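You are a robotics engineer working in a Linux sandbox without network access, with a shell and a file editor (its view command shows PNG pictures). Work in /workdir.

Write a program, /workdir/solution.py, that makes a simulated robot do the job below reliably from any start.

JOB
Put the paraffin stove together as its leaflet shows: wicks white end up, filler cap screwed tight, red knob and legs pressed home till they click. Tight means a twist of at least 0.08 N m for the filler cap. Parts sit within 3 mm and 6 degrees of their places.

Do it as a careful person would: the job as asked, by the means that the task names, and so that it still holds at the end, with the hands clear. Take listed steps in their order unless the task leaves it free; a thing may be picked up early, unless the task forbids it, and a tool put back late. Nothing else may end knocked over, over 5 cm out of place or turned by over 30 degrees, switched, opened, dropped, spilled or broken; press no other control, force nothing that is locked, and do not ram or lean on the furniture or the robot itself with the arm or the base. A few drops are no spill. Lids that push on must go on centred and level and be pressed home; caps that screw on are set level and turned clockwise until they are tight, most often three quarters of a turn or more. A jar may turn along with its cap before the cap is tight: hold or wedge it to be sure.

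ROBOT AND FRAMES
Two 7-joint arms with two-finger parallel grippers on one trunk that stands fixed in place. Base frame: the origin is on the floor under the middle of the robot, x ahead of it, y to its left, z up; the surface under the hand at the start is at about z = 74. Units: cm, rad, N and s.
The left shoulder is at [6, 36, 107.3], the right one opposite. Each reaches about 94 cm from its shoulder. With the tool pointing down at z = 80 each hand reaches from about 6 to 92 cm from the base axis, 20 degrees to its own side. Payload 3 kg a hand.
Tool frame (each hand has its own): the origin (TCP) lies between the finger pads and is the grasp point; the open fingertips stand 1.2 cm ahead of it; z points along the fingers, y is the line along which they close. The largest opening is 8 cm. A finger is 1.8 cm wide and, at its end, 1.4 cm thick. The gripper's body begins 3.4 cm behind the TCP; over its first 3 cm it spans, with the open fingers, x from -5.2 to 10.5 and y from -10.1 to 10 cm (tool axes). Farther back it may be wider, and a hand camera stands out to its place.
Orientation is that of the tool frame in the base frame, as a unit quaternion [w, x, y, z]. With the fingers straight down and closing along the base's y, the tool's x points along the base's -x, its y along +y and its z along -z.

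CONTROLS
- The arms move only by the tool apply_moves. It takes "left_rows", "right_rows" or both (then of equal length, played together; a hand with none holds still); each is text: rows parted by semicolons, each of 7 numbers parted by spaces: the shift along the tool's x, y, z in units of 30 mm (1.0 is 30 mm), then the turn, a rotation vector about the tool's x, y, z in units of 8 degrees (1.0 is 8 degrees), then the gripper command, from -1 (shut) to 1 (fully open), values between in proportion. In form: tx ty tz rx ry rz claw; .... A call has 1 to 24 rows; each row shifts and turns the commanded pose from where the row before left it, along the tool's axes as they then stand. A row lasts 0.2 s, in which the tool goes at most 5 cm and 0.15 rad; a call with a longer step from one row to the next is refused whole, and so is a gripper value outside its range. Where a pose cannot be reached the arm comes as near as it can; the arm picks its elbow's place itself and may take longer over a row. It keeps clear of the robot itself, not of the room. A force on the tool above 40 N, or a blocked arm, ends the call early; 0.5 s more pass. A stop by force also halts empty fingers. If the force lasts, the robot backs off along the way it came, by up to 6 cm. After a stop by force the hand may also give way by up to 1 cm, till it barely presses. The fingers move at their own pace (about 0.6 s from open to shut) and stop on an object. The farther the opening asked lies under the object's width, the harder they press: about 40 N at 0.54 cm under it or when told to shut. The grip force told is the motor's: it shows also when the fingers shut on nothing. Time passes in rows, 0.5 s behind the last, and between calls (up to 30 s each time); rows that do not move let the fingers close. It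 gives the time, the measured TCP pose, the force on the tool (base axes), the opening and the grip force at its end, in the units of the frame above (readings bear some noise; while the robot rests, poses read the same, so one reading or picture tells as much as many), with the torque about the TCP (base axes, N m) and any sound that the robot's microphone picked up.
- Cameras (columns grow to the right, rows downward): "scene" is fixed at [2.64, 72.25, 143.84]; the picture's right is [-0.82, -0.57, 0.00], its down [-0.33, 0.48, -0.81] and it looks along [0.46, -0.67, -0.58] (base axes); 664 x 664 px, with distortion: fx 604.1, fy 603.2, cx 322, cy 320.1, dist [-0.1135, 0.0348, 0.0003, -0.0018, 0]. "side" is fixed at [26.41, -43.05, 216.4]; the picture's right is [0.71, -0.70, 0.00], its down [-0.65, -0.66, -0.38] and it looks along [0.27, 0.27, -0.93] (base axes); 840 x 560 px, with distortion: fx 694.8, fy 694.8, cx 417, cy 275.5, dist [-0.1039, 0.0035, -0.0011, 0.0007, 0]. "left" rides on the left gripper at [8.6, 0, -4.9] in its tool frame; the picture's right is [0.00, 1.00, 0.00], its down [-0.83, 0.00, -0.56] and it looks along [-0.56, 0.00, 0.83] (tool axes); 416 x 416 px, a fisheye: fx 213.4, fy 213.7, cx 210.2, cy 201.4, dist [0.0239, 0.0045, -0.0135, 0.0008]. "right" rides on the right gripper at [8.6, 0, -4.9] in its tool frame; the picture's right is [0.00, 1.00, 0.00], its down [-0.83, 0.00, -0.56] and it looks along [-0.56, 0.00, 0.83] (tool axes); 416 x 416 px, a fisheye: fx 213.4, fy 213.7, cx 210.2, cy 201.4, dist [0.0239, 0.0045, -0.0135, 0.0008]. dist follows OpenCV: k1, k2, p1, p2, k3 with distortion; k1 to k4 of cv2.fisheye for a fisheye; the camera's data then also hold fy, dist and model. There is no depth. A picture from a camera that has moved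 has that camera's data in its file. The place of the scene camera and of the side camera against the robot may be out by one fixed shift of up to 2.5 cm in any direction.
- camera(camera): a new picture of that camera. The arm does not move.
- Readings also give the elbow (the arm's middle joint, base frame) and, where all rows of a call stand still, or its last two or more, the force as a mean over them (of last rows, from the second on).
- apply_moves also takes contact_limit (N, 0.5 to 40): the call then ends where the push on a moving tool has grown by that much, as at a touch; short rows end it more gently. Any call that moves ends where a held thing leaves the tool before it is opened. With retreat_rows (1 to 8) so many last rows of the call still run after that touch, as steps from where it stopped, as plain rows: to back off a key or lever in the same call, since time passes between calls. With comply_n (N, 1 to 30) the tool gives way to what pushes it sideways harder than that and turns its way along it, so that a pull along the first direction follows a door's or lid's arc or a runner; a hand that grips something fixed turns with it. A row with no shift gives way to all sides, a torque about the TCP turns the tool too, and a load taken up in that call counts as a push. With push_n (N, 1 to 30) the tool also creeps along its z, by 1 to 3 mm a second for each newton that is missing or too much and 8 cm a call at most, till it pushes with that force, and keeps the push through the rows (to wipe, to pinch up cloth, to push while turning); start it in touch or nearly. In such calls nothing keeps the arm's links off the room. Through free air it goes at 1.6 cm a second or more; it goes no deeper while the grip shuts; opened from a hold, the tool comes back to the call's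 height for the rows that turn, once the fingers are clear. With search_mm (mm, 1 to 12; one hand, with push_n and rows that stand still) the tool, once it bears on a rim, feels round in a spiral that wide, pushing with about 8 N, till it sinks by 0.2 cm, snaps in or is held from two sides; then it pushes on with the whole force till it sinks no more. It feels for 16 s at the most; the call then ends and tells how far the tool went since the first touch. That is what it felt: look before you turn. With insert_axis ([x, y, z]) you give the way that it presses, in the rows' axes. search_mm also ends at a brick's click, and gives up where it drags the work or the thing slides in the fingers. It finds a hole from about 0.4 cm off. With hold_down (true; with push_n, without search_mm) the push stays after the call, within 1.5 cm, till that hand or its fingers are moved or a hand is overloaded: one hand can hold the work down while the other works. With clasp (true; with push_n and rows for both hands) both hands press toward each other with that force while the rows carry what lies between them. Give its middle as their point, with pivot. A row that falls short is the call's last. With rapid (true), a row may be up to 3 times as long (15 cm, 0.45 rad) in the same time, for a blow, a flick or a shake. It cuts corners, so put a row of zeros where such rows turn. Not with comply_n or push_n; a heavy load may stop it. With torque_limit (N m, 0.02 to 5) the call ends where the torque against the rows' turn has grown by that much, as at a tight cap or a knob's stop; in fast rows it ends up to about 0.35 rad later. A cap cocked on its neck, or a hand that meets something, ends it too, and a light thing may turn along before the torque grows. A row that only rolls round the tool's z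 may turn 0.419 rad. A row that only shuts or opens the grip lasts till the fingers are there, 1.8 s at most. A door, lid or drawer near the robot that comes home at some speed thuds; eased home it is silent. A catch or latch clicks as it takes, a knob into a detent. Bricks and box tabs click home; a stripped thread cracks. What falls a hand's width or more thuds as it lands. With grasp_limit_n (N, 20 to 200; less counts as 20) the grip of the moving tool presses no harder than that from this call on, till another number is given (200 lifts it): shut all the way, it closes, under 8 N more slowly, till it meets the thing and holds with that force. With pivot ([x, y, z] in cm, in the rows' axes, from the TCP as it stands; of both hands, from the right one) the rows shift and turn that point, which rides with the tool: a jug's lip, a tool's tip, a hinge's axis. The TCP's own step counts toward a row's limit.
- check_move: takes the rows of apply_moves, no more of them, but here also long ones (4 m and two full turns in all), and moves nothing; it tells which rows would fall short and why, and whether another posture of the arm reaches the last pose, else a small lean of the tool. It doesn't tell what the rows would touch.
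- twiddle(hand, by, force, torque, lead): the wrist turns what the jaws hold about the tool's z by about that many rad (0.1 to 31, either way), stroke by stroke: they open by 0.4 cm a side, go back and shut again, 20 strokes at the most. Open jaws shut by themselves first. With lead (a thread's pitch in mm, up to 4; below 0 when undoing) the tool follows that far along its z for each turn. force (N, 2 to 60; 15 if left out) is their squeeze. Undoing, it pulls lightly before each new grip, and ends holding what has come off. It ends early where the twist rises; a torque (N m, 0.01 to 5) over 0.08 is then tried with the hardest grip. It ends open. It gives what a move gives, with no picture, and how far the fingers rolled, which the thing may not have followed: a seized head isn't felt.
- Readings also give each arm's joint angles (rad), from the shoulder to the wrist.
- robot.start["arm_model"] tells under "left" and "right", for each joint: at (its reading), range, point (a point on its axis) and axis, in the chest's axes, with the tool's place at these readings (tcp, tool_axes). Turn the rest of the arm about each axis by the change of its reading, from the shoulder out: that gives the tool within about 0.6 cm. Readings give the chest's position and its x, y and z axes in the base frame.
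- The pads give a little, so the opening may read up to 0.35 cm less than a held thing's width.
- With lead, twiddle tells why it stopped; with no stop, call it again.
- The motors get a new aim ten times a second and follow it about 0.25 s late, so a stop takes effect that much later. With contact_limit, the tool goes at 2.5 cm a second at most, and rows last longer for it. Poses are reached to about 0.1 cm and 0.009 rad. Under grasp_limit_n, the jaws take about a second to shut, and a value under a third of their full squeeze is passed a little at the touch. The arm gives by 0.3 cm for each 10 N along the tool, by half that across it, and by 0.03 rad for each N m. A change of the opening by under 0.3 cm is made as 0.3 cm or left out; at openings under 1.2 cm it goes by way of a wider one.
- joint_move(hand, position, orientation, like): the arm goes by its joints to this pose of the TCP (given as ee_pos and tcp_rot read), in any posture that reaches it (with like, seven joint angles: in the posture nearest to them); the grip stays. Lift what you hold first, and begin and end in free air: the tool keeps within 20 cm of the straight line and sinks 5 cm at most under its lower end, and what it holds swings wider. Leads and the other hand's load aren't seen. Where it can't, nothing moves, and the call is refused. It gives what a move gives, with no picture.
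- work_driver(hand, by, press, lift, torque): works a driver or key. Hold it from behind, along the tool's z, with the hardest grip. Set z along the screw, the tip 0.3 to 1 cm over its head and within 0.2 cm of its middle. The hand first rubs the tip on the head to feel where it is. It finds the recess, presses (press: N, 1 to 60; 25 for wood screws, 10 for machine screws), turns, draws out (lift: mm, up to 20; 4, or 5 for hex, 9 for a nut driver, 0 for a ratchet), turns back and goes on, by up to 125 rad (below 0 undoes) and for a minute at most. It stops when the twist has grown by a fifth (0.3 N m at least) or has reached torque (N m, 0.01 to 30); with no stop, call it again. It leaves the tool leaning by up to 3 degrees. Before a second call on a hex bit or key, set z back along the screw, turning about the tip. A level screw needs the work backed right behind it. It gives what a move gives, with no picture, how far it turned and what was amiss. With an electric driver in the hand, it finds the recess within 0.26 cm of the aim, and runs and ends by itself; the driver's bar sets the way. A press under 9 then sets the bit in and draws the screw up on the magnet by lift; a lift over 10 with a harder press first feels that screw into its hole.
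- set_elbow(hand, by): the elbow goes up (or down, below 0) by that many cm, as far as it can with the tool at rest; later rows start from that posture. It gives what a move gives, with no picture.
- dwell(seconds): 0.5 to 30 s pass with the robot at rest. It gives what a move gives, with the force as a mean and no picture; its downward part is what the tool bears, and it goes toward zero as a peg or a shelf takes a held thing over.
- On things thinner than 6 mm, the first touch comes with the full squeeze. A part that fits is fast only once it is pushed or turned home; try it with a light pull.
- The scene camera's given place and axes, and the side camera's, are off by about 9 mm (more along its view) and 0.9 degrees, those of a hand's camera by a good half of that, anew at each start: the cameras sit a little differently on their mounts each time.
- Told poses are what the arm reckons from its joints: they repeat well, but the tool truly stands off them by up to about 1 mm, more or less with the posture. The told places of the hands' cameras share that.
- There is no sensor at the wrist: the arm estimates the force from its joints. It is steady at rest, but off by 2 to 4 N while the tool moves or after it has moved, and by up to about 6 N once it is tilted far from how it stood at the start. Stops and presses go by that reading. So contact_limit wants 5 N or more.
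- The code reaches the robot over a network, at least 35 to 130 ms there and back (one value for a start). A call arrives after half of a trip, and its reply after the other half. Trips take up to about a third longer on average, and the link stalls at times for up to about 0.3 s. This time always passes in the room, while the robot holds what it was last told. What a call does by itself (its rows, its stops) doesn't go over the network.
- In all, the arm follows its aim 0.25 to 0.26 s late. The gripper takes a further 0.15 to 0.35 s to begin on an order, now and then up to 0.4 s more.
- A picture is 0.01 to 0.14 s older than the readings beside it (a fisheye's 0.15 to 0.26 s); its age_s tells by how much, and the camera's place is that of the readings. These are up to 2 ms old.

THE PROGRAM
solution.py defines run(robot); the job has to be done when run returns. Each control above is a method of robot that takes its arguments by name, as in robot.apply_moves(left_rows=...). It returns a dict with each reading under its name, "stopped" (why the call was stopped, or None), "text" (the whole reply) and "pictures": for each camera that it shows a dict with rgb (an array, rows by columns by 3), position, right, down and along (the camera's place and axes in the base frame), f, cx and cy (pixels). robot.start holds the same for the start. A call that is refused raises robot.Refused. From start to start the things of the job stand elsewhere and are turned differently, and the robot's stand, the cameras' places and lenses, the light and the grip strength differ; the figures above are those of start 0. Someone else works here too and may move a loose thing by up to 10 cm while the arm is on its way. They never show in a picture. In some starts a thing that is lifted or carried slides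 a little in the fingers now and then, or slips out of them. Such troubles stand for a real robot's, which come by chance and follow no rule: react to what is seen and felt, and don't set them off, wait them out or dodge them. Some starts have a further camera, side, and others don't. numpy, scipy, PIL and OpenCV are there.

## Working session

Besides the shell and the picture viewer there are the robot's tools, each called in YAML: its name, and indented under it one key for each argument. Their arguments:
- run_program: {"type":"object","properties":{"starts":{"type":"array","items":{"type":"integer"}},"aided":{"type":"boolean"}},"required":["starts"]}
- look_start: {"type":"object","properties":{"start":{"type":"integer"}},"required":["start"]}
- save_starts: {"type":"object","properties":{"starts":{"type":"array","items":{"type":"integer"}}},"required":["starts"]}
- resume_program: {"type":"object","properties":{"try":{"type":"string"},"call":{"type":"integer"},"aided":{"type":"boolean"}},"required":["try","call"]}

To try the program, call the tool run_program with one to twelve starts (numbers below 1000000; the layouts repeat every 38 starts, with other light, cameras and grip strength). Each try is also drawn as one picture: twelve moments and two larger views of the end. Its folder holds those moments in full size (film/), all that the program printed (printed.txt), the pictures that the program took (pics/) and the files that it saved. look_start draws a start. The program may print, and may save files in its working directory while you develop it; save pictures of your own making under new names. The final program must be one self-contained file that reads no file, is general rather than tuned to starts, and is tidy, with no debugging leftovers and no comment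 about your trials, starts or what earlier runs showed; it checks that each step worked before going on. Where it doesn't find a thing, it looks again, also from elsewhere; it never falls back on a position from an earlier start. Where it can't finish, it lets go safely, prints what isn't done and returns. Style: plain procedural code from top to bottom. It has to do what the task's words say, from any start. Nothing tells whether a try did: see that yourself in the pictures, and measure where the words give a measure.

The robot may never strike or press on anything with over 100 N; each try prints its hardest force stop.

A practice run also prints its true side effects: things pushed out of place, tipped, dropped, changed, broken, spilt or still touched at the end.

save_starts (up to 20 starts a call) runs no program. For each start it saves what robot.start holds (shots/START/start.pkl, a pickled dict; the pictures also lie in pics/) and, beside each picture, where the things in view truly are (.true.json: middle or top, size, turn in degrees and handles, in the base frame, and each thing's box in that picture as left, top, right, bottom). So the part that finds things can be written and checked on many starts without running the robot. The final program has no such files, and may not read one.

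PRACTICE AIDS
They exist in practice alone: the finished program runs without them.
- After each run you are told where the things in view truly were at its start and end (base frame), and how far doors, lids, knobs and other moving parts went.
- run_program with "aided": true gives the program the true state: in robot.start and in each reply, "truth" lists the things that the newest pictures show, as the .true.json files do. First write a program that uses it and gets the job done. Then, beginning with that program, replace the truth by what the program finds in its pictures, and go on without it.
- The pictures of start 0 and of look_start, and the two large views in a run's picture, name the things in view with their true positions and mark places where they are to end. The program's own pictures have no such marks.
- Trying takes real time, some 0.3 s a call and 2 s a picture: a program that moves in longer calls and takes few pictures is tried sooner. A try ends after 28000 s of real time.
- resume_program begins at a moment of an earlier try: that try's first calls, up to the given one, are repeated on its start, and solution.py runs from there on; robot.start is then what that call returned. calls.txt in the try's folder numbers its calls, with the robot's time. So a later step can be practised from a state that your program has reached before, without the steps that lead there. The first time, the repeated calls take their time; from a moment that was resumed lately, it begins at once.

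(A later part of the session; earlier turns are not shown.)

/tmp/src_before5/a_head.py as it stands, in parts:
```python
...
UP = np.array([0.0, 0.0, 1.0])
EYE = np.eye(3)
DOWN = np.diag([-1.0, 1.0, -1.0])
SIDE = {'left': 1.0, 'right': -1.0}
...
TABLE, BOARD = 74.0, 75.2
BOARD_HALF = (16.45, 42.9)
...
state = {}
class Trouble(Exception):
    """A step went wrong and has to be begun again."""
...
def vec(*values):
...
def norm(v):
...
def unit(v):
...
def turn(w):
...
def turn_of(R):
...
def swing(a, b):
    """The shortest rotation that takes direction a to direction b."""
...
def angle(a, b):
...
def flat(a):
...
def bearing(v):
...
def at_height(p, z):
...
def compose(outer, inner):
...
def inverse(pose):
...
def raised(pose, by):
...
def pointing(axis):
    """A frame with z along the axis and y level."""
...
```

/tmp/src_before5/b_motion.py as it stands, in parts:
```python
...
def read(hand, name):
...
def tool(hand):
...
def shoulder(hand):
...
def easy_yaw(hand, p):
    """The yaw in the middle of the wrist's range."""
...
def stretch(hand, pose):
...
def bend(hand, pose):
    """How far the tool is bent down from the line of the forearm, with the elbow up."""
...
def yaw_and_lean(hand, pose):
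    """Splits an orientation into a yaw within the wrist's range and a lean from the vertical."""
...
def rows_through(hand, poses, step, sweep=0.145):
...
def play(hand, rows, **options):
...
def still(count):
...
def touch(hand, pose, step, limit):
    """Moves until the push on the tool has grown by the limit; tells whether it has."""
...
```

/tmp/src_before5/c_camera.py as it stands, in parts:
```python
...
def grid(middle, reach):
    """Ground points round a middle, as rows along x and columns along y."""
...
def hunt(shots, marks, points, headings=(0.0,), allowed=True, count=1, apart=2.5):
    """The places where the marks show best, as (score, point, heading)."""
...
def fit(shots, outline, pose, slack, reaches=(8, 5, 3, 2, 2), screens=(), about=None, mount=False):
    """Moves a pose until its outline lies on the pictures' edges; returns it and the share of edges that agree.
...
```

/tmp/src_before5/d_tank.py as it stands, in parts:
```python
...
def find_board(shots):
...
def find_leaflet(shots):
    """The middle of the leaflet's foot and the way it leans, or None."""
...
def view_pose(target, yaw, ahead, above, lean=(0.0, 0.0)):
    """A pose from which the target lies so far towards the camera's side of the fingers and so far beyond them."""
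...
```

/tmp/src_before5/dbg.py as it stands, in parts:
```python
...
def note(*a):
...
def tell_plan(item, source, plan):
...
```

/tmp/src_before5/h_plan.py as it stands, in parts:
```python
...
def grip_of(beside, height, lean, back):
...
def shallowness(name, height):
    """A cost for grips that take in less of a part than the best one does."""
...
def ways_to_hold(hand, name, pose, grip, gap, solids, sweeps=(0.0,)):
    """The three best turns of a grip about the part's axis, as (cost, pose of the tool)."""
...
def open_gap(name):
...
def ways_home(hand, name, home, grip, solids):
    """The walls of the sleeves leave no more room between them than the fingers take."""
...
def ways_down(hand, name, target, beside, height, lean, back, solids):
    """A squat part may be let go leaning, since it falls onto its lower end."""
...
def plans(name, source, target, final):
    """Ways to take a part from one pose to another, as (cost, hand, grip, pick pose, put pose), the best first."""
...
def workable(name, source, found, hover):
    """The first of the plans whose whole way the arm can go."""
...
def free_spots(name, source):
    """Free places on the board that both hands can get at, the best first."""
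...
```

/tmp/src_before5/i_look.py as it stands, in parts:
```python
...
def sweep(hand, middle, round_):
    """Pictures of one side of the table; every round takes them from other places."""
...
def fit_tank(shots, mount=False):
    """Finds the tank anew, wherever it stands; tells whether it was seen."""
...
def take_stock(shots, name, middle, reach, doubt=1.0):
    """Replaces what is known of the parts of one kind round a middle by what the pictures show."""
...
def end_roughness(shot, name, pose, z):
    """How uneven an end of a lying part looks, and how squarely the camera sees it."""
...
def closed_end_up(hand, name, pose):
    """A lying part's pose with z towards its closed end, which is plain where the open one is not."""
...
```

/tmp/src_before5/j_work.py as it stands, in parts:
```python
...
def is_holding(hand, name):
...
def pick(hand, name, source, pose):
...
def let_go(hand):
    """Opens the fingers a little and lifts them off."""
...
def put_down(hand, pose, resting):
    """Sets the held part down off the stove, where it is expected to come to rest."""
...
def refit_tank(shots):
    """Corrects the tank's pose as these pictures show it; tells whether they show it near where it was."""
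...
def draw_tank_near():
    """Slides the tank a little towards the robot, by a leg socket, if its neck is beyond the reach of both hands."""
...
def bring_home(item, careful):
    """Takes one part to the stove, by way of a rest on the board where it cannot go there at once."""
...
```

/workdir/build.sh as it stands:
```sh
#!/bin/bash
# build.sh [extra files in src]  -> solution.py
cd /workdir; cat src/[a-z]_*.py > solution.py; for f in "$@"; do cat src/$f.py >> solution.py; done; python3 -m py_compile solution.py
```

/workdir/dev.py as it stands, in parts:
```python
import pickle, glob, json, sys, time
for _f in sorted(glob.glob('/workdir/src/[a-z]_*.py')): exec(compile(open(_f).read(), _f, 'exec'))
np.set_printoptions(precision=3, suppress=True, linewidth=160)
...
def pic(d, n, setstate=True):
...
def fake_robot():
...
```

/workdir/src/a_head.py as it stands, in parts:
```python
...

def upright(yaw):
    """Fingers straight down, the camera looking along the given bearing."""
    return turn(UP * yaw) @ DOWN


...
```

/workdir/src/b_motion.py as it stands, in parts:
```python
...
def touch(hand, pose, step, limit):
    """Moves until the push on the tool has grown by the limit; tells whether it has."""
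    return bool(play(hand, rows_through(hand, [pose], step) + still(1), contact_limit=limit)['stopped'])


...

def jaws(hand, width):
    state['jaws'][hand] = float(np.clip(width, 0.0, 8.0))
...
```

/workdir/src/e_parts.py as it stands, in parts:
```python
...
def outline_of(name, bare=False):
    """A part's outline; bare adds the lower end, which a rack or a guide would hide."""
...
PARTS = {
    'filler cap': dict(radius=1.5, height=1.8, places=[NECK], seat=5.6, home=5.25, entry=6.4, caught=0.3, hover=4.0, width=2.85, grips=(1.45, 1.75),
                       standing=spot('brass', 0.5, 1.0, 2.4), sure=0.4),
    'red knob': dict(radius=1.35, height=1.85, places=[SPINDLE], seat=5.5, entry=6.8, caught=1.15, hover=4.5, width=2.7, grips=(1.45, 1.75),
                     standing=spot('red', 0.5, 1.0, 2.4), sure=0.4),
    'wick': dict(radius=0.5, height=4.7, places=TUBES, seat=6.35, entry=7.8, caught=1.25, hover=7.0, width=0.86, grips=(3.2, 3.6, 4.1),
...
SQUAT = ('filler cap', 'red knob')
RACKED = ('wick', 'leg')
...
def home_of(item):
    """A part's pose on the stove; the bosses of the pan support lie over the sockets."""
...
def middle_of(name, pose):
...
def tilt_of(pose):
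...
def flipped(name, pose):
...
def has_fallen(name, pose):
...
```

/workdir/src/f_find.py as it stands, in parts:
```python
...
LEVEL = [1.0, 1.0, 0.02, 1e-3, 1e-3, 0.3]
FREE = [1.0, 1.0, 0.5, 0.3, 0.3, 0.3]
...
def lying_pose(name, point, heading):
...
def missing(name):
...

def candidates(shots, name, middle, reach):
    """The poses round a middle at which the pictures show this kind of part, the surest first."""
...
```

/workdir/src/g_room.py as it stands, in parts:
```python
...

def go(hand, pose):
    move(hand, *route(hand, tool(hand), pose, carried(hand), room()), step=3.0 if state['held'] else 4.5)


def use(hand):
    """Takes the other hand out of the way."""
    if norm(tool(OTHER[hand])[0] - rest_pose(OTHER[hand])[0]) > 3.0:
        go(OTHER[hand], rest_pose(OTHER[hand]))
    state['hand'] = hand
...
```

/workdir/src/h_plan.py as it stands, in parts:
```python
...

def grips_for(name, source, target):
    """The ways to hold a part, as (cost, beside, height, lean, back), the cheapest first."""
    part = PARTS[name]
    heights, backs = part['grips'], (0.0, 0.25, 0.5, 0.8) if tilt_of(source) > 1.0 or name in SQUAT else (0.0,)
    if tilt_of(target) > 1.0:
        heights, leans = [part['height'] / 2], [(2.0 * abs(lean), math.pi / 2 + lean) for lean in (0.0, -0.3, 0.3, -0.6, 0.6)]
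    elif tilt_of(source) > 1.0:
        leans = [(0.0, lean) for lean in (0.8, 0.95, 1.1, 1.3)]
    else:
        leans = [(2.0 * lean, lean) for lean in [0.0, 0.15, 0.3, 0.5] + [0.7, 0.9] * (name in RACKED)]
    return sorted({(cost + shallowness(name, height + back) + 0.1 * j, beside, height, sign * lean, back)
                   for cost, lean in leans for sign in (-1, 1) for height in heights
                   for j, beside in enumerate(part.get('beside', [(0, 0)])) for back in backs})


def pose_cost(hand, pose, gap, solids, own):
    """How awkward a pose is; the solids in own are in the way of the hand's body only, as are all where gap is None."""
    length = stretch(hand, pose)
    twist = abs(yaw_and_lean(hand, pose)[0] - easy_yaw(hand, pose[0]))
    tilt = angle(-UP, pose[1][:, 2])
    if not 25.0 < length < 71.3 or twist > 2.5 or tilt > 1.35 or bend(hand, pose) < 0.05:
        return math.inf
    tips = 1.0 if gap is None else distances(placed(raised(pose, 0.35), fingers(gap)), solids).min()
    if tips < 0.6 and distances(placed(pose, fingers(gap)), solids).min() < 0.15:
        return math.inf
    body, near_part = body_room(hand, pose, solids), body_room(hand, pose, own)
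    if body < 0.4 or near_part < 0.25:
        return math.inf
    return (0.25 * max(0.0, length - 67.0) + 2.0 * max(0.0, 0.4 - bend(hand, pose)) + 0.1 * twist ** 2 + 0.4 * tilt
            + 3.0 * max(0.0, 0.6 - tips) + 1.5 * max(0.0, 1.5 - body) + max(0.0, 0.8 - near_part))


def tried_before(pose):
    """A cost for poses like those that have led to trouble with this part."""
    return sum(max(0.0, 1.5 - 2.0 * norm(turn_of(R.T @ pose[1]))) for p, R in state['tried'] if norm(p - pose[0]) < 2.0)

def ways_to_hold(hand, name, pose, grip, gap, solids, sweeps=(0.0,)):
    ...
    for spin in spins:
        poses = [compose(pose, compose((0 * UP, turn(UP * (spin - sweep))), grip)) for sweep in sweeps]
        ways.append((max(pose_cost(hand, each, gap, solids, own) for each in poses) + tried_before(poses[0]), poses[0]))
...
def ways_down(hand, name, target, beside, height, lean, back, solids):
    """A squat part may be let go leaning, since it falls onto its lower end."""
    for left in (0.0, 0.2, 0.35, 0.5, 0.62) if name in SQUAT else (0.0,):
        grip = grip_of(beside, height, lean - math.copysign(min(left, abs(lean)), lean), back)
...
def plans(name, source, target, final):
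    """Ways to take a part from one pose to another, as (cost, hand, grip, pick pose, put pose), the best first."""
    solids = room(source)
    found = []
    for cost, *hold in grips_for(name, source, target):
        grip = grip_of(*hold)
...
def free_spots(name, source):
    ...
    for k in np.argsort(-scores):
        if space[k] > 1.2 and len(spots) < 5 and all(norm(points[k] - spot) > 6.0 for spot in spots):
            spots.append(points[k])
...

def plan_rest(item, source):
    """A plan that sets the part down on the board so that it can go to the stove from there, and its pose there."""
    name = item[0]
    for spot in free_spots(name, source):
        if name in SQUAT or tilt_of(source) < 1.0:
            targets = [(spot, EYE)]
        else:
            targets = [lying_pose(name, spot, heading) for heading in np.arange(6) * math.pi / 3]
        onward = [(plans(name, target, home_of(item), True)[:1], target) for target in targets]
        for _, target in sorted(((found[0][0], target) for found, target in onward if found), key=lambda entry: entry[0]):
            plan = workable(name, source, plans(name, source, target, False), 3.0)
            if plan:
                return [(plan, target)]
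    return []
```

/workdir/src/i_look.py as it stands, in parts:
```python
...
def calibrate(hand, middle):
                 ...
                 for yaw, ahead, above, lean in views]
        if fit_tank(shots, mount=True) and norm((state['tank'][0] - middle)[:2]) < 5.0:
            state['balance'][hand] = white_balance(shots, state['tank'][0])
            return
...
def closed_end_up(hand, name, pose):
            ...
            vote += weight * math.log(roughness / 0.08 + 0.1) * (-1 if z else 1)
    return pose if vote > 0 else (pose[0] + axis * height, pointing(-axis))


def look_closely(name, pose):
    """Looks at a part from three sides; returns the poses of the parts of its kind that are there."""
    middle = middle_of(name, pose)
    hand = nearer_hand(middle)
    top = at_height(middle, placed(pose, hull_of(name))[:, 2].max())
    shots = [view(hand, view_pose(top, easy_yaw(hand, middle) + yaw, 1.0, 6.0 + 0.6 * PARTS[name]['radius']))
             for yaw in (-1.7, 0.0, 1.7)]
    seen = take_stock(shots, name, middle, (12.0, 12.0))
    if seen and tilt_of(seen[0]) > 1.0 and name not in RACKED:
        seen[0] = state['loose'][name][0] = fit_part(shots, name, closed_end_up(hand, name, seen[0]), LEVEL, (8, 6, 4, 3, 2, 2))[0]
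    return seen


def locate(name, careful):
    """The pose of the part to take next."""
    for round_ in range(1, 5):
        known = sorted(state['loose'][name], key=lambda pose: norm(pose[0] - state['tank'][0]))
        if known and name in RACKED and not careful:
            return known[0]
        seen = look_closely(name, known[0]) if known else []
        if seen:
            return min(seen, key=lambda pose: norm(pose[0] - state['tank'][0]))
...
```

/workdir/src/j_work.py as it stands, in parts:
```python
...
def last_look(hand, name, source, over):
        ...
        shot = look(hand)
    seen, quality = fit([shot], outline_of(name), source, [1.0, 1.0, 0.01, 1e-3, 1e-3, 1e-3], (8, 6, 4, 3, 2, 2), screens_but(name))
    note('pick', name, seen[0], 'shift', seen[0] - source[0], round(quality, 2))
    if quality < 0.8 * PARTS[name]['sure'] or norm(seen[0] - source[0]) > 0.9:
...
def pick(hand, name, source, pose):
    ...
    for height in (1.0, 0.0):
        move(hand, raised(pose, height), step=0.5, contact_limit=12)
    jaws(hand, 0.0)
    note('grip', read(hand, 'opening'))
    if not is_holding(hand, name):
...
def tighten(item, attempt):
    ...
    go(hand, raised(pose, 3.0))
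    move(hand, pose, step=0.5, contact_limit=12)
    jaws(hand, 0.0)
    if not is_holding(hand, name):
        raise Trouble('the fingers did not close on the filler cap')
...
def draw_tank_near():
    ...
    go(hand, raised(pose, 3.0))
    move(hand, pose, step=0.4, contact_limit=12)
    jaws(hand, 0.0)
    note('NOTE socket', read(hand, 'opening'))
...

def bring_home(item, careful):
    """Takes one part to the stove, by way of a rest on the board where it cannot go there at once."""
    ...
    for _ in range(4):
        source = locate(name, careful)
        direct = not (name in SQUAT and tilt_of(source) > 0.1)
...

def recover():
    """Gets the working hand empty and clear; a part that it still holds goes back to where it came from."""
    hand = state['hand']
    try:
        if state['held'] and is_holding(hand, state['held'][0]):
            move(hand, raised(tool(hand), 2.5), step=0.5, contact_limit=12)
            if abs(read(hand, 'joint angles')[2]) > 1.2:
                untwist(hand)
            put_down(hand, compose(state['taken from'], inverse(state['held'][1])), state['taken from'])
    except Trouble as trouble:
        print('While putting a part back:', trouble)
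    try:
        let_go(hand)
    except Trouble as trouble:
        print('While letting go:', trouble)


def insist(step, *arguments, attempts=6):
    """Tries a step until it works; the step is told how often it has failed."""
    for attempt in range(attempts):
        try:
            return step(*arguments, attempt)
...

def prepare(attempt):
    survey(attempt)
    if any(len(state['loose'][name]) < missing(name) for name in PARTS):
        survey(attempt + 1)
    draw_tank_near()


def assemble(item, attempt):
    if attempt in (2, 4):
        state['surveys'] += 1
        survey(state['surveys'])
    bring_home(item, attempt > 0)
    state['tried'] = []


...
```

```bash
cd /workdir && cat > ed.py <<'EOF'
def sub(f, old, new):
    p='/workdir/src/'+f+'.py'; s=open(p).read()
    assert s.count(old)==1, (f, s.count(old), old)
    open(p,'w').write(s.replace(old,new))
def fun(f, name, new):
    """replaces a whole top-level function"""
    import re
    p='/workdir/src/'+f+'.py'; s=open(p).read()
    m=re.search(r'^def %s\(.*?(?=^\n\n(?:def |# |[A-Z_]+ = )|\Z)'%name, s, re.S|re.M); assert m, name
    tail='\n\n' if m.end()==len(s) else ''
    open(p,'w').write(s[:m.start()]+new.strip('\n')+'\n'+tail+s[m.end():])
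EOF
python3 - <<'EOF'
exec(open('/workdir/ed.py').read())
fun('f_find','candidates','''
def distinct(name, found):
    """Of (pose, quality, score) entries the surest for each place, the surest first."""
    kept = []
    for entry in sorted(found, key=lambda entry: -entry[1] * entry[2]):
        ways = [middle_of(name, entry[0]) - middle_of(name, other[0]) for other in kept]
        if all(norm(way[:2]) > 2.0 * PARTS[name]['radius'] for way in ways):
            kept.append(entry)
    return kept


def candidates(shots, name, middle, reach):
    """The poses round a middle at which the pictures show this kind of part, as (pose, quality, score)."""
    part = PARTS[name]
    points = grid(at_height(middle, BOARD), np.add(reach, part['radius'] + 4.0))
    on_board = np.abs((points - state['board'][0]) @ state['board'][1])
    allowed = (on_board[..., 0] < BOARD_HALF[0] + 16) & (on_board[..., 1] < BOARD_HALF[1] + 14)
    allowed &= (np.abs(points - middle)[..., :2] <= reach).all(-1)
    allowed &= np.linalg.norm((points - state['tank'][0])[..., :2], axis=-1) > 11.0 + part['radius']
    on_leaflet = (points - state['leaflet'][0]) @ state['leaflet'][1]
    allowed &= (on_leaflet[..., 0] < 1.5 - part['radius']) | (np.abs(on_leaflet[..., 1]) > 21.0)
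    wanted = missing(name)
    spots = hunt(shots, part['standing'], points, allowed=allowed, count=wanted + 3 + 5 * (name in RACKED))
    usual = max(spots[wanted - 1][0], 0.05)
    found = [(*best_pose(shots, name, guesses_at(name, point)), score) for score, point, _ in spots if score > 0.5 * usual]
    for pose in state['loose'][name]:
        if (np.abs(middle_of(name, pose) - middle)[:2] <= reach).all():
            found.append((*fit_part(shots, name, pose, FREE if has_fallen(name, pose) else LEVEL), 0.7 * usual))
    if 'lying' in part:
        for score, point, heading in hunt(shots, part['lying'], points, np.arange(18) * math.pi / 18, allowed, 3):
            found.append((*best_pose(shots, name, [lying_pose(name, point, heading + k * math.pi) for k in (0, 1)]), score))
    standing = [pose for pose, quality, _ in distinct(name, found) if quality > part['sure'] and tilt_of(pose) < 0.1]
    if name in RACKED and len(standing) < wanted:
        found += [(*result, 0.7 * usual) for result in fallen_rods(shots, name, points, standing)]
    return distinct(name, found)
''')

# --- planning
fun('h_plan','grips_for','''
def grips_for(name, source, target):
    """The ways to hold a part, as (cost, beside, height, lean, back), the cheapest first."""
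    part = PARTS[name]
    lying = [tilt_of(pose) > 1.0 for pose in (source, target)]
    heights, backs = part['grips'], (0.0, 0.25, 0.5, 0.8) if any(lying) or name in SQUAT else (0.0,)
    if any(lying) and name in RACKED:
        heights, backs = [heights[0] - 0.6, heights[0]], (0.0, 0.5, 0.9, 1.1, 1.2, 1.3, 1.4, 1.5, 1.6, 1.68)
    if all(lying):
        heights, leans = [part['height'] / 2], [(2.0 * abs(lean), math.pi / 2 + lean) for lean in (0.0, -0.3, 0.3, -0.6, 0.6)]
    elif any(lying):
        leans = [(0.0, lean) for lean in (0.8, 0.95, 1.1, 1.3)] + [(0.0, 0.6)] * lying[1]
    else:
        leans = [(2.0 * lean, lean) for lean in [0.0, 0.15, 0.3, 0.5] + [0.7, 0.9] * (name in RACKED)]
    return sorted({(cost + shallowness(name, height + back) + 0.1 * j, beside, height, sign * lean, back)
                   for cost, lean in leans for sign in (-1, 1) for height in heights
                   for j, beside in enumerate(part.get('beside', [(0, 0)])) for back in backs
                   if (back - 1.2) * abs(math.tan(lean)) <= 0.5})
''')
sub('h_plan', """    body, near_part = body_room(hand, pose, solids), body_room(hand, pose, own)
""", """    if gap and min(distances(placed(raised(pose, by), fingers(gap)), own).min() for by in (0.7, 1.4, 2.1, 2.8)) < 0.15:
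        return math.inf
    body, near_part = body_room(hand, pose, solids), body_room(hand, pose, own)
""")
sub('h_plan', """    for left in (0.0, 0.2, 0.35, 0.5, 0.62) if name in SQUAT else (0.0,):""", """    for left in (0.0, 0.2, 0.35, 0.5, 0.62) if name in SQUAT and tilt_of(target) < 1.0 else (0.0,):""")
sub('h_plan', """    solids = room(source)
    found = []
""", """    solids, found = room(source), []
    if tilt_of(source) > 2.4:
        source, target = flipped(name, source), flipped(name, target)
""")
fun('h_plan','plan_rest','''
def plan_rest(item, source):
    """A plan that sets the part down on the board so that it can get on to the stove from there, and its pose there."""
    name = item[0]
    stands = name not in RACKED and tilt_of(source) < (2.4 if name in SQUAT else 1.0)
    lies = tilt_of(source) > 1.0 or name in RACKED
    for standing in [True] * stands + [False] * lies:
        for spot in free_spots(name, source):
            targets = [(spot, EYE)] if standing else [lying_pose(name, spot, k * math.pi / 3) for k in range(6)]
            goal = ((spot, EYE), False) if name in SQUAT and not standing else (home_of(item), True)
            onward = [(plans(name, target, *goal)[:1], target) for target in targets]
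            for _, target in sorted(((found[0][0], target) for found, target in onward if found), key=lambda entry: entry[0]):
                plan = workable(name, source, plans(name, source, target, False), 3.0)
                if plan:
                    return [(plan, target)]
    return []
''')

# --- moving
fun('g_room','go','''
def go(hand, pose):
    """Goes over everything that is known; on the way down it stops at anything that is not."""
    way = route(hand, tool(hand), pose, carried(hand), room())
    move(hand, *way[:-1], step=3.0 if state['held'] else 4.5)
    if way[-2][0][2] > pose[0][2] + 0.01:
        lower(hand, pose, 1.5, 16)
''')
sub('b_motion', """def jaws(hand, width):""", '''def lower(hand, pose, step, limit):
    """Goes down to a pose, feeling for things in the way; a first stop may be the arm's own friction."""
    if touch(hand, pose, step, limit):
        move(hand, raised(tool(hand), 1.0), step=0.5)
        move(hand, pose, step=0.3, contact_limit=limit + 3)
    elif misses(hand, pose) > 0.6:
        raise Trouble('the %s hand did not get down to its place' % hand)


def jaws(hand, width):''')
fun('b_motion','move','''
def misses(hand, pose):
    p, R = tool(hand)
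    return max(norm(p - pose[0]), 10 * norm(turn_of(R.T @ pose[1])))


def move(hand, *poses, step=4.0, **options):
    """Goes through the poses in straight lines."""
    for way in (poses, poses[-1:]):
        stopped = play(hand, rows_through(hand, way, step) + still(2), **options)['stopped']
        if stopped:
            raise Trouble(stopped)
        if misses(hand, poses[-1]) < 0.6:
            return
        if misses(hand, poses[-1]) > 2.0:
            break
    raise Trouble('the %s hand did not get to its place' % hand)
''')
sub('b_motion', """    return bool(play(hand, rows_through(hand, [pose], step) + still(1), contact_limit=limit)['stopped'])""",
"""    stopped = play(hand, rows_through(hand, [pose], step) + still(2), contact_limit=limit)['stopped']
    if stopped and 'left the tool' in stopped:
        raise Trouble(stopped)
    return bool(stopped)""")

# --- looking
sub('i_look', """        if fit_tank(shots, mount=True) and norm((state['tank'][0] - middle)[:2]) < 5.0:
""", """        if (fit_tank(shots, mount=True) and norm((state['tank'][0] - middle)[:2]) < 5.0
                and all(fit([shot], tank_outline, state['tank'], [1e-3] * 6, (2,))[1] > 0.45 for shot in shots)):
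""")
fun('i_look','survey','''
def survey():
    """Looks over the whole table; a part that it does not show is still looked for where it was."""
    shots = sweep('right', state['tank'][0], state['surveys']) + sweep('left', state['tank'][0], state['surveys'])
    state['surveys'] += 1
    if not refit_tank(shots):
        fit_tank(shots)
    if 'board' not in state:
        state['board'] = find_board(shots)[0]
        state['leaflet'] = find_leaflet(shots)[1:]
    for name in filter(missing, PARTS):
        before = state['loose'][name]
        seen = take_stock(shots, name, state['board'][0], np.add(BOARD_HALF, 17.0), 0.9 if name in RACKED else 0.55)
        unseen = [pose for pose in before if all(norm(pose[0] - other[0]) > 2.0 for other in seen)]
        state['loose'][name] = (seen + unseen)[:missing(name)]
''')
sub('i_look', """    return pose if vote > 0 else (pose[0] + axis * height, pointing(-axis))""", """    return pose if vote > 0 else flipped(name, pose)""")
fun('i_look','look_closely','''
def look_closely(name, pose):
    """Looks at a part from three sides; returns its pose if it is there."""
    middle = middle_of(name, pose)
    hand = nearer_hand(middle)
    top = at_height(middle, placed(pose, hull_of(name))[:, 2].max())
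    shots = [view(hand, view_pose(top, easy_yaw(hand, middle) + yaw, 1.0, 6.0 + 0.6 * PARTS[name]['radius']))
             for yaw in (-1.7, 0.0, 1.7)]
    seen = take_stock(shots, name, middle, (12.0, 12.0))
    near = [k for k, other in enumerate(seen) if norm((middle_of(name, other) - middle)[:2]) < 2.5]
    if not near:
        return None
    pose = seen[near[0]]
    pose = flipped(name, pose) if tilt_of(pose) > 2.4 and name in SQUAT else pose
    if tilt_of(pose) > 1.0 and name not in RACKED:
        pose = fit_part(shots, name, closed_end_up(hand, name, pose), LEVEL, (8, 6, 4, 3, 2, 2))[0]
    elif name in SQUAT:
        note('top', name, [np.round(end_roughness(shot, name, pose, PARTS[name]['height']), 3) for shot in shots])
    state['loose'][name][near[0]] = pose
    return pose
''')
fun('i_look','locate','''
def locate(name, attempt):
    """The pose of the part to take next: one that leans comes first, one that lies last."""
    for _ in range(6):
        known = sorted(state['loose'][name], key=lambda pose: (
            2 * (tilt_of(pose) > 1.0) - has_fallen(name, pose), round(norm(pose[0] - state['tank'][0]))))
        if not known:
            survey()
            continue
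        pose = known[attempt // 3 % len(known)]
        if name not in RACKED or attempt or has_fallen(name, pose):
            pose = look_closely(name, pose)
        if pose:
            return pose
    raise Trouble('no %s was found' % name)
''')

# --- working
sub('j_work', """    seen, quality = fit([shot], outline_of(name), source, [1.0, 1.0, 0.01, 1e-3, 1e-3, 1e-3], (8, 6, 4, 3, 2, 2), screens_but(name))
""", """    seen, quality = fit([shot], outline_of(name, has_fallen(name, source)), source, [1.0, 1.0, 0.01, 1e-3, 1e-3, 1e-3],
                        (8, 6, 4, 3, 2, 2), screens_but(name))
""")
sub('j_work', """        move(hand, raised(pose, height), step=0.5, contact_limit=12)
    jaws(hand, 0.0)
    note('grip',""", """        lower(hand, raised(pose, height), 0.5, 12)
    jaws(hand, 0.0)
    note('grip',""")
sub('j_work', """    move(hand, pose, step=0.5, contact_limit=12)
    jaws(hand, 0.0)
    if not is_holding""", """    lower(hand, pose, 0.5, 12)
    jaws(hand, 0.0)
    if not is_holding""")
sub('j_work', """    move(hand, pose, step=0.4, contact_limit=12)
""", """    lower(hand, pose, 0.4, 12)
""")
sub('j_work', "def bring_home(item, careful):", "def bring_home(item, attempt):")
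sub('j_work', "source = locate(name, careful)", "source = locate(name, attempt)")
fun('j_work','recover','''
def recover():
    """Gets the working hand empty and clear; a part that it still holds goes back to where it came from."""
    hand = state['hand']
    if state['held']:
        name, inside = state['held']
        try:
            if is_holding(hand, name):
                move(hand, raised(tool(hand), 2.5), step=0.5, contact_limit=16)
                if abs(read(hand, 'joint angles')[2]) > 1.2:
                    untwist(hand)
                put_down(hand, compose(state['taken from'], inverse(inside)), state['taken from'])
        except Trouble as trouble:
            print('While putting a part back:', trouble)
        if state['held']:
            state['loose'][name].append(state['taken from'])
    try:
        let_go(hand)
    except Trouble as trouble:
        print('While letting go:', trouble)
''')
fun('j_work','prepare','''
def prepare(attempt):
    survey()
    if any(len(state['loose'][name]) < missing(name) for name in PARTS):
        survey()
    draw_tank_near()
''')
fun('j_work','assemble','''
def assemble(item, attempt):
    if attempt:
        survey()
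    bring_home(item, attempt)
    state['tried'] = []
''')
EOF
cat > src/e11.py <<'EOF'
def drop(name, foot, axis):
    source = locate(name, 0)
    plan = workable(name, source, plans(name, source, home_of((name, 0)), True), 5)
    _, hand, grip, pk, put = plan
    pick(hand, name, source, pk)
    S = swing(UP, unit(axis)); inside = state['held'][1]
    R = S @ pk[1]
    foot = state['taken from'][0] + foot
    go(hand, raised((foot - R @ inside[0], R), 3)); move(hand, (foot - R @ inside[0], R), step=0.5)
    jaws(hand, 5.0); state['held'] = None
    move(hand, raised(tool(hand), 6.0), step=1.0)
def turn_over(name):
    for _ in range(2):
        source = locate(name, 0)
        source = state['loose'][name][0] = flipped(name, source)
        plan, resting = plan_rest((name, 0), source)[0]
        tell_plan(('rest', resting[0]), source, plan)
        pick(plan[1], name, source, plan[3]); put_down(plan[1], plan[4], resting)
_prepare = prepare
def prepare(attempt):
    _prepare(attempt)
    r = np.random.default_rng(int(1000 * state['robot'].start['left_ee_pos'][0]))
    for name in SQUAT: turn_over(name)
    for k in range(3): drop('wick', vec(*r.normal(0, 0.3, 2), 2.0), UP + 0.3 * flat(r.uniform(0, 6.28)))
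    drop('leg', vec(0, 0, 2.0), UP + 0.1 * flat(r.uniform(0, 6.28)))
    drop('leg', vec(1.2, 0, 1.8), UP + 0.15 * flat(r.uniform(-2.0, -1.2)))
    survey()
EOF
./build.sh dbg e11
```

```text
(no output)
```

```bash
cd /workdir && cat > src/e12.py <<'EOF'
_assemble = assemble
def assemble(item, attempt):
    if item[0] in SQUAT: locate(item[0], 0); return
    if item[0] == 'pan support': return
    _assemble(item, attempt)
def tighten(*a): pass
EOF
./build.sh dbg e11 e12
```

```text
(no output)
```

run_program:
  starts: [3,1,22]
  aided: true

```text
start 3: the program crashed; ended at 120 s after 53 calls; force stops 0; side effects: none; picture: runs/027_start3/film.png
truly, at the start (base frame, cm): stove tank middle [61.5, -0.5, 79.1], turned -86.0 degrees; wick middle [53.8, -18.6, 77.5], turned -86.0 degrees; wick middle [54.2, -22.6, 77.5], turned -86.0 degrees; wick middle [54.5, -26.6, 77.5], turned -86.0 degrees; wick middle [54.8, -30.6, 77.5], turned -86.0 degrees; wick middle [58.8, -18.3, 77.5], turned -86.0 degrees; wick middle [59.1, -22.2, 77.5], turned -86.0 degrees; wick middle [59.4, -26.2, 77.5], turned -86.0 degrees; heat shield middle [71.8, -38.7, 80.0], turned 4.0 degrees; wick middle [59.8, -30.2, 77.5], turned -86.0 degrees; inner flame sleeve middle [53.0, -39.0, 79.5], turned -15.0 degrees; outer flame sleeve middle [76.3, -17.9, 79.3], turned -86.0 degrees; pan support middle [75.7, 32.3, 76.6], turned -97.0 degrees; stove leg middle [50.4, 32.2, 81.5], turned -86.0 degrees; stove leg middle [50.8, 26.8, 81.5], turned -86.0 degrees; filler cap middle [49.7, 21.8, 76.1], turned 65.0 degrees
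truly, at the end (base frame, cm): stove tank middle [61.5, -0.5, 79.1], turned -86.0 degrees; wick middle [53.8, -18.6, 77.5], turned -86.0 degrees; wick middle [54.2, -22.6, 77.5], turned -86.0 degrees; wick middle [54.5, -26.6, 77.5], turned -86.0 degrees; wick middle [54.8, -30.6, 77.5], turned -86.0 degrees; wick middle [58.8, -18.3, 77.5], turned -86.0 degrees; wick middle [59.1, -22.2, 77.5], turned -86.0 degrees; wick middle [59.4, -26.2, 77.5], turned -86.0 degrees; heat shield middle [71.8, -38.7, 80.0], turned 4.0 degrees; wick middle [59.8, -30.2, 77.5], turned -86.0 degrees; inner flame sleeve middle [53.0, -39.0, 79.5], turned -15.0 degrees; outer flame sleeve middle [76.3, -17.9, 79.3], turned -86.0 degrees; pan support middle [75.7, 32.3, 76.6], turned -97.0 degrees; stove leg middle [50.4, 32.2, 81.5], turned -86.0 degrees; stove leg middle [50.8, 26.8, 81.5], turned -86.0 degrees; filler cap middle [49.7, 21.8, 76.1], turned 65.0 degrees
Traceback (most recent call last):
  File "solution.py", line 1816, in run
    insist(prepare, attempts=2)
    ~~~~~~^^^^^^^^^^^^^^^^^^^^^
  File "solution.py", line 1779, in insist
    return step(*arguments, attempt)
  File "solution.py", line 1900, in prepare
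    for name in SQUAT: turn_over(name)
                       ~~~~~~~~~^^^^^^
  File "solution.py", line 1893, in turn_over
    plan, resting = plan_rest((name, 0), source)[0]
                    ~~~~~~~~~~~~~~~~~~~~~~~~~~~~^^^
IndexError: list index out of range

start 1: the program crashed; ended at 122 s after 55 calls; force stops 0; side effects: none; picture: runs/027_start1/film.png
truly, at the start (base frame, cm): stove tank middle [60.2, -2.7, 79.1], turned -91.0 degrees; wick middle [51.0, -20.1, 77.5], turned -91.0 degrees; wick middle [50.9, -24.1, 77.5], turned -91.0 degrees; wick middle [50.9, -28.1, 77.5], turned -91.0 degrees; wick middle [50.9, -32.1, 77.5], turned -91.0 degrees; wick middle [56.0, -20.2, 77.5], turned -91.0 degrees; wick middle [55.9, -24.2, 77.5], turned -91.0 degrees; wick middle [55.9, -28.2, 77.5], turned -91.0 degrees; heat shield middle [75.8, -41.7, 79.8], turned 112.0 degrees; wick middle [55.9, -32.2, 77.5], turned -91.0 degrees; inner flame sleeve middle [57.8, -39.2, 79.5], turned -105.0 degrees; outer flame sleeve middle [82.3, -0.9, 79.0], turned 158.0 degrees; pan support middle [68.5, 26.2, 76.6], turned -91.0 degrees; stove leg middle [52.0, 30.9, 81.5], turned -91.0 degrees; stove leg middle [52.0, 25.4, 81.5], turned -91.0 degrees; filler cap middle [49.0, 20.1, 76.1], turned -180.0 degrees
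truly, at the end (base frame, cm): stove tank middle [60.2, -2.7, 79.1], turned -91.0 degrees; wick middle [51.0, -20.1, 77.5], turned -91.0 degrees; wick middle [50.9, -24.1, 77.5], turned -91.0 degrees; wick middle [50.9, -28.1, 77.5], turned -91.0 degrees; wick middle [50.9, -32.1, 77.5], turned -91.0 degrees; wick middle [56.0, -20.2, 77.5], turned -91.0 degrees; wick middle [55.9, -24.2, 77.5], turned -91.0 degrees; wick middle [55.9, -28.2, 77.5], turned -91.0 degrees; heat shield middle [75.8, -41.7, 79.8], turned 112.0 degrees; wick middle [55.9, -32.2, 77.5], turned -91.0 degrees; inner flame sleeve middle [57.8, -39.2, 79.5], turned -105.0 degrees; outer flame sleeve middle [82.3, -0.9, 79.0], turned 158.0 degrees; pan support middle [68.5, 26.2, 76.6], turned -91.0 degrees; stove leg middle [52.0, 30.9, 81.5], turned -91.0 degrees; stove leg middle [52.0, 25.4, 81.5], turned -91.0 degrees; filler cap middle [49.0, 20.1, 76.1], turned -180.0 degrees
Traceback (most recent call last):
  File "solution.py", line 1816, in run
    insist(prepare, attempts=2)
    ~~~~~~^^^^^^^^^^^^^^^^^^^^^
  File "solution.py", line 1779, in insist
    return step(*arguments, attempt)
  File "solution.py", line 1900, in prepare
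    for name in SQUAT: turn_over(name)
                       ~~~~~~~~~^^^^^^
  File "solution.py", line 1893, in turn_over
    plan, resting = plan_rest((name, 0), source)[0]
                    ~~~~~~~~~~~~~~~~~~~~~~~~~~~~^^^
IndexError: list index out of range

start 22: the program crashed; ended at 322 s after 121 calls; force stops 0; side effects: none; picture: runs/027_start22/film.png
truly, at the start (base frame, cm): stove tank middle [62.1, 14.8, 79.1], turned 175.0 degrees; wick middle [41.3, -5.1, 77.5], turned -94.0 degrees; wick middle [41.0, -9.1, 77.5], turned -94.0 degrees; wick middle [40.7, -13.1, 77.5], turned -94.0 degrees; wick middle [40.5, -17.1, 77.5], turned -94.0 degrees; wick middle [46.3, -5.4, 77.5], turned -94.0 degrees; wick middle [46.0, -9.4, 77.5], turned -94.0 degrees; wick middle [45.7, -13.4, 77.5], turned -94.0 degrees; heat shield middle [66.3, -30.2, 79.6], turned 9.0 degrees; wick middle [45.4, -17.4, 77.5], turned -94.0 degrees; inner flame sleeve middle [42.5, -30.5, 79.5], turned -110.0 degrees; outer flame sleeve middle [58.7, -7.1, 79.3], turned 135.0 degrees; pan support middle [68.8, 45.9, 76.6], turned -105.0 degrees; stove leg middle [45.4, 45.7, 81.5], turned -94.0 degrees; stove leg middle [45.1, 40.3, 81.5], turned -94.0 degrees; filler cap middle [38.9, 9.2, 76.1], turned -91.0 degrees
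truly, at the end (base frame, cm): stove tank middle [62.1, 14.8, 79.1], turned 175.0 degrees; wick middle [41.3, -5.1, 77.5], turned -94.0 degrees; wick middle [41.0, -9.1, 77.5], turned -94.0 degrees; wick middle [40.7, -13.1, 77.5], turned -94.0 degrees; wick middle [40.5, -17.1, 77.5], turned -94.0 degrees; wick middle [46.3, -5.4, 77.5], turned -94.0 degrees; wick middle [46.0, -9.4, 77.5], turned -94.0 degrees; wick middle [45.7, -13.4, 77.5], turned -94.0 degrees; heat shield middle [66.3, -30.2, 79.6], turned 9.0 degrees; wick middle [45.4, -17.4, 77.5], turned -94.0 degrees; inner flame sleeve middle [42.5, -30.5, 79.5], turned -110.0 degrees; outer flame sleeve middle [58.7, -7.1, 79.3], turned 135.0 degrees; pan support middle [68.8, 45.9, 76.6], turned -105.0 degrees; stove leg middle [45.4, 45.7, 81.5], turned -94.0 degrees; stove leg middle [45.1, 40.3, 81.5], turned -94.0 degrees; filler cap middle [41.2, 16.8, 76.1], turned 38.0 degrees
Traceback (most recent call last):
  File "solution.py", line 1816, in run
    insist(prepare, attempts=2)
    ~~~~~~^^^^^^^^^^^^^^^^^^^^^
  File "solution.py", line 1779, in insist
    return step(*arguments, attempt)
  File "solution.py", line 1900, in prepare
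    for name in SQUAT: turn_over(name)
                       ~~~~~~~~~^^^^^^
  File "solution.py", line 1893, in turn_over
    plan, resting = plan_rest((name, 0), source)[0]
                    ~~~~~~~~~~~~~~~~~~~~~~~~~~~~^^^
IndexError: list index out of range
```

```bash
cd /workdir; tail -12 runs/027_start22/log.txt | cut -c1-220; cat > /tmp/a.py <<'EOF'
exec(open('/workdir/dev.py').read())
pic('027_start3',23); fake_robot()
name='filler cap'
src=flipped(name,state['loose'][name][0]); state['loose'][name][0]=src
spots=free_spots(name,src); print(spots)
for spot in spots[:2]:
  for k in range(6):
    t=lying_pose(name,spot,k*math.pi/3); t0=time.time()
    a=plans(name,t,(spot,EYE),False); b=plans(name,src,t,False)
    print(spot,k,len(a),a and round(a[0][0],2),len(b),b and round(b[0][0],2),round(time.time()-t0,1))
EOF
python3 /tmp/a.py
```

```text
 192 p24 down [-0.01  0.01  0.12]
 225 p27 stock filler cap [41.34, 16.79, 76.66] t1.57 q0.83 s0.87;
 232 p28 end -1 0.0 0.033 0.52
 232 p28 end -1 1.8 0.266 0.0
 244 p29 end 1 0.0 0.297 0.0
 244 p29 end 1 1.8 0.194 0.48
 253 p29 PLAN ('rest', array([42.35, 16.48, 75.2 ])) right cost 7.23 src [41.34 16.78 76.66] tilt 1.57 grip [-0.48  0.    1.58] lean 1.30 yaws -0.04 -0.35 stretch 59.5 54.6
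 264 p30 pick filler cap [41.35 16.88 76.66] shift [0.01 0.1  0.  ] 0.92
 271 p30 grip 2.86
 287 p30 down [-0.    0.02 -0.29]
 322 p33 stock red knob [45.04, 7.85, 75.2] t0.00 q0.92 s0.77;
 322 p33 top red knob [array([0.01, 0.63]), array([0.09, 0.65]), array([0.01, 0.62])]
[array([50.662, 16.232, 75.2  ]), array([60.901, 20.029, 75.2  ]), array([51.122, 10.25 , 75.2  ]), array([56.759, 15.197, 75.2  ]), array([58.945, 25.896, 75.2  ])]
[50.662 16.232 75.2  ] 0 0 [] 0 [] 3.0
[50.662 16.232 75.2  ] 1 0 [] 0 [] 3.6
[50.662 16.232 75.2  ] 2 0 [] 0 [] 2.9
[50.662 16.232 75.2  ] 3 20 7.91 0 [] 3.5
[50.662 16.232 75.2  ] 4 0 [] 0 [] 2.8
[50.662 16.232 75.2  ] 5 0 [] 0 [] 3.1
[60.901 20.029 75.2  ] 0 2 8.29 0 [] 3.0
[60.901 20.029 75.2  ] 1 25 4.52 0 [] 4.0
[60.901 20.029 75.2  ] 2 12 5.85 0 [] 2.9
[60.901 20.029 75.2  ] 3 0 [] 0 [] 2.7
[60.901 20.029 75.2  ] 4 8 5.92 0 [] 3.7
[60.901 20.029 75.2  ] 5 8 5.74 0 [] 3.5
```

```bash
cd /workdir && cat > /tmp/a.py <<'EOF'
exec(open('/workdir/dev.py').read())
pic('027_start3',23); fake_robot()
name='filler cap'
src=state['loose'][name][0]; solids=room(src); print(src[0], [p[0] for p in state['loose']['leg']], state['loose']['red knob'][0][0])
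spots=free_spots(name,src)
for lean in (0.6,-0.6,0.8,-0.8,0.95,-.95):
  g=grip_of((0,0),1.45,lean,0.5)
  print(lean,[[round(c,1) for c,_ in ways_to_hold(h,name,src,g,open_gap(name),solids)][:1] for h in SIDE],
    [[[round(c,1) for c,_ in ways_to_hold(h,name,lying_pose(name,spots[1],k*math.pi/3),g,3.85,solids)][:1] for h in SIDE] for k in range(6)])
EOF
python3 /tmp/a.py
```

```text
[49.73  21.681 75.204] [array([50.003, 37.828, 75.2  ]), array([50.407, 32.316, 75.2  ]), array([50.825, 26.803, 75.198])] [58.646 43.699 74.   ]
0.6 [[], []] [[[], []], [[], []], [[], []], [[], []], [[], []], [[], []]]
-0.6 [[np.float64(2.5)], []] [[[], []], [[], []], [[], []], [[], []], [[], []], [[], []]]
0.8 [[np.float64(1.5)], []] [[[], []], [[], []], [[], []], [[], []], [[], []], [[], []]]
-0.8 [[], []] [[[], []], [[], []], [[], []], [[], []], [[], []], [[], []]]
0.95 [[], []] [[[], []], [[], []], [[], []], [[], []], [[], []], [[], []]]
-0.95 [[], []] [[[], []], [[np.float64(1.5)], []], [[], []], [[], []], [[], []], [[], []]]
```

```bash
cd /workdir && python3 - <<'EOF'
exec(open('/workdir/ed.py').read())
sub('a_head', '''def upright(yaw):
    """Fingers straight down, the camera looking along the given bearing."""
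    return turn(UP * yaw) @ DOWN
''', '''def spun(a):
    return np.array([[math.cos(a), -math.sin(a), 0.0], [math.sin(a), math.cos(a), 0.0], [0.0, 0.0, 1.0]])


def upright(yaw):
    """Fingers straight down, the camera looking along the given bearing."""
    return spun(yaw) @ DOWN
''')
fun('h_plan','pose_cost','''
def pose_cost(hand, pose, gap, solids, own):
    """How awkward a pose is; the fingers, open by gap, have to get there from above past the part's own solids."""
    if pose[1][2, 2] > -0.22 or abs(pose[1][2, 1]) > 0.65 or not 25.0 < stretch(hand, pose) < 71.3:
        return math.inf
    twist = abs(yaw_and_lean(hand, pose)[0] - easy_yaw(hand, pose[0]))
    if twist > 2.5 or bend(hand, pose) < 0.05:
        return math.inf
    tips = distances(placed(raised(pose, 0.35), fingers(gap)), solids).min() if gap else 1.0
    if tips < 0.6 and distances(placed(pose, fingers(gap)), solids).min() < 0.15:
        return math.inf
    if gap and distances(np.vstack([placed(raised(pose, 0.7 * k), fingers(gap)) for k in range(1, 5)]), own).min() < 0.15:
        return math.inf
    body, near_part = body_room(hand, pose, solids), body_room(hand, pose, own)
    if body < 0.4 or near_part < 0.25:
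        return math.inf
    return (0.25 * max(0.0, stretch(hand, pose) - 67.0) + 2.0 * max(0.0, 0.4 - bend(hand, pose)) + 0.1 * twist ** 2
            + 0.4 * angle(-UP, pose[1][:, 2]) + 3.0 * max(0.0, 0.6 - tips) + 1.5 * max(0.0, 1.5 - body)
            + max(0.0, 0.8 - near_part))
''')
sub('h_plan', "poses = [compose(pose, compose((0 * UP, turn(UP * (spin - sweep))), grip)) for sweep in sweeps]", "poses = [compose((pose[0], pose[1] @ spun(spin - sweep)), grip) for sweep in sweeps]")
fun('h_plan','plans','''
def plans(name, source, target, final, known=None):
    """Ways to take a part from one pose to another, as (cost, hand, grip, pick pose, put pose), the best first.

    known keeps the ways of picking it up from one call to the next.
    """
    solids, found, known = room(source), [], {} if known is None else known
    if tilt_of(source) > 2.4:
        source, target = flipped(name, source), flipped(name, target)
    for cost, *hold in grips_for(name, source, target):
        grip = grip_of(*hold)
        if len(found) > 12 and cost > min(plan[0] for plan in found):
            break
        for hand in SIDE:
            if (hand, *hold) not in known:
                known[(hand, *hold)] = ways_to_hold(hand, name, source, grip, open_gap(name), solids)
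            picks = known[(hand, *hold)]
            if picks:
                puts = ways_home(hand, name, target, grip, solids) if final else ways_down(hand, name, target, *hold, solids)
                found += [(cost + a + b + 0.01 * norm(pick[0] - shoulder(hand)), hand, grip, pick, put)
                          for a, pick in picks for b, put in puts]
    return sorted(found, key=lambda plan: plan[0])
''')
sub('h_plan', "if space[k] > 1.2 and len(spots) < 5 and", "if space[k] > 1.2 and len(spots) < 12 and")
fun('h_plan','plan_rest','''
def leads_on(item, target, spots):
    """Tells whether a part that rests at the target can be taken to the stove or, if squat and lying, stood up."""
    name, known = item[0], {}
    if name in SQUAT and tilt_of(target) > 1.0:
        return any(plans(name, target, (spot, EYE), False, known) for spot in spots[:4])
    return any(plan[0] < 9.0 for plan in plans(name, target, home_of(item), True))


def plan_rest(item, source):
    """A plan that sets the part down on the board, on its way to the stove, and its pose there."""
    name, spots, known = item[0], free_spots(item[0], source), {}
    stands = name not in RACKED and tilt_of(source) < (2.4 if name in SQUAT else 1.0)
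    rounds = [([(spot, EYE)], True) for spot in spots * stands]
    if tilt_of(source) > 1.0 or name in RACKED:
        rounds += [([lying_pose(name, spot, k * math.pi / 6) for k in range(12)], onward)
                   for onward in [True] + [False] * (tilt_of(source) > 2.4) for spot in spots]
    for targets, onward in rounds:
        options = [(plans(name, source, target, False, known), target) for target in targets]
        for found, target in sorted((option for option in options if option[0]), key=lambda option: option[0][0][0]):
            plan = (not onward or leads_on(item, target, spots)) and workable(name, source, found, 3.0)
            if plan:
                return [(plan, target)]
    return []
''')
EOF
sed -i 's/turn(UP \* \([a-z_]*\))/spun(\1)/g' src/[a-z]_*.py; grep -n "turn(UP \*" src/[a-z]_*.py | cut -c1-170
cat > /tmp/a.py <<'EOF'
exec(open('/workdir/dev.py').read())
for run in ('027_start3','027_start1','026_start0','026_start6','026_start8','026_start10'):
  for name in SQUAT:
    pic(run,23); fake_robot()
    src=state['loose'][name][0]
    if tilt_of(src)>.1: src=(at_height(src[0]+vec(2,0,0),BOARD),EYE)
    src=flipped(name,src); out=[]
    for step in range(4):
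        state['loose'][name][0]=src; t0=time.time()
        r=plan_rest((name,0),src)
        if not r: out.append('NONE %.0fs'%(time.time()-t0)); break
        plan,src=r[0]; out.append('%s c%.1f t%.1f %s %.0fs'%(plan[1],plan[0],tilt_of(src),src[0][:2].round(0),time.time()-t0))
        if tilt_of(src)<.1: break
    print(run,name,out,flush=True)
EOF
timeout 560 python3 /tmp/a.py
```

```text
src/a_head.py:115:    return turn(UP * bearing(axis)) @ turn([0.0, angle(UP, axis), 0.0])
src/e_parts.py:112:    return seat_of(item), state['tank'][1] @ turn(UP * math.radians(SOCKETS[0][1]))
src/h_plan.py:120:        grip = compose((0 * UP, turn(UP * -bearing(grip[0]))), grip)
src/i_look.py:19:    guess = at_height(middle, BOARD), turn(UP * tank_yaw(shots, middle))
src/j_work.py:120:    pose, quality = fit([past_held(shot) for shot in shots], tank_outline, (at_height(p, BOARD), turn(UP * bearing(R[:, 0]))),
src/j_work.py:159:        R = turn(UP * wrap(3 * (bearing(home_of(item)[1][:, 0]) - bearing(R @ axes[:, 0]))) / 3) @ R
027_start3 filler cap ['NONE 15s']
027_start3 red knob ['NONE 11s']
027_start1 filler cap ['right c10.2 t1.6 [ 68. -22.] 11s', 'right c8.8 t0.0 [51.  9.] 3s']
027_start1 red knob ['NONE 6s']
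026_start0 filler cap ['right c7.1 t1.6 [46. 12.] 4s', 'left c4.0 t0.0 [47. 12.] 4s']
026_start0 red knob ['right c5.8 t1.6 [46. 12.] 5s', 'left c4.6 t0.0 [47. 11.] 3s']
026_start6 filler cap ['right c11.6 t1.6 [ 42. -35.] 11s', 'left c7.8 t0.0 [ 58. -14.] 4s']
026_start6 red knob ['NONE 2s']
026_start8 filler cap ['right c7.7 t1.6 [67. 18.] 14s', 'left c4.8 t0.0 [47. 16.] 4s']
026_start8 red knob ['left c7.3 t1.6 [69. 19.] 19s', 'left c5.5 t0.0 [56. 18.] 3s']
026_start10 filler cap ['NONE 13s']
026_start10 red knob ['left c6.1 t1.6 [44. -2.] 8s', 'right c4.5 t0.0 [45. -2.] 3s']
```

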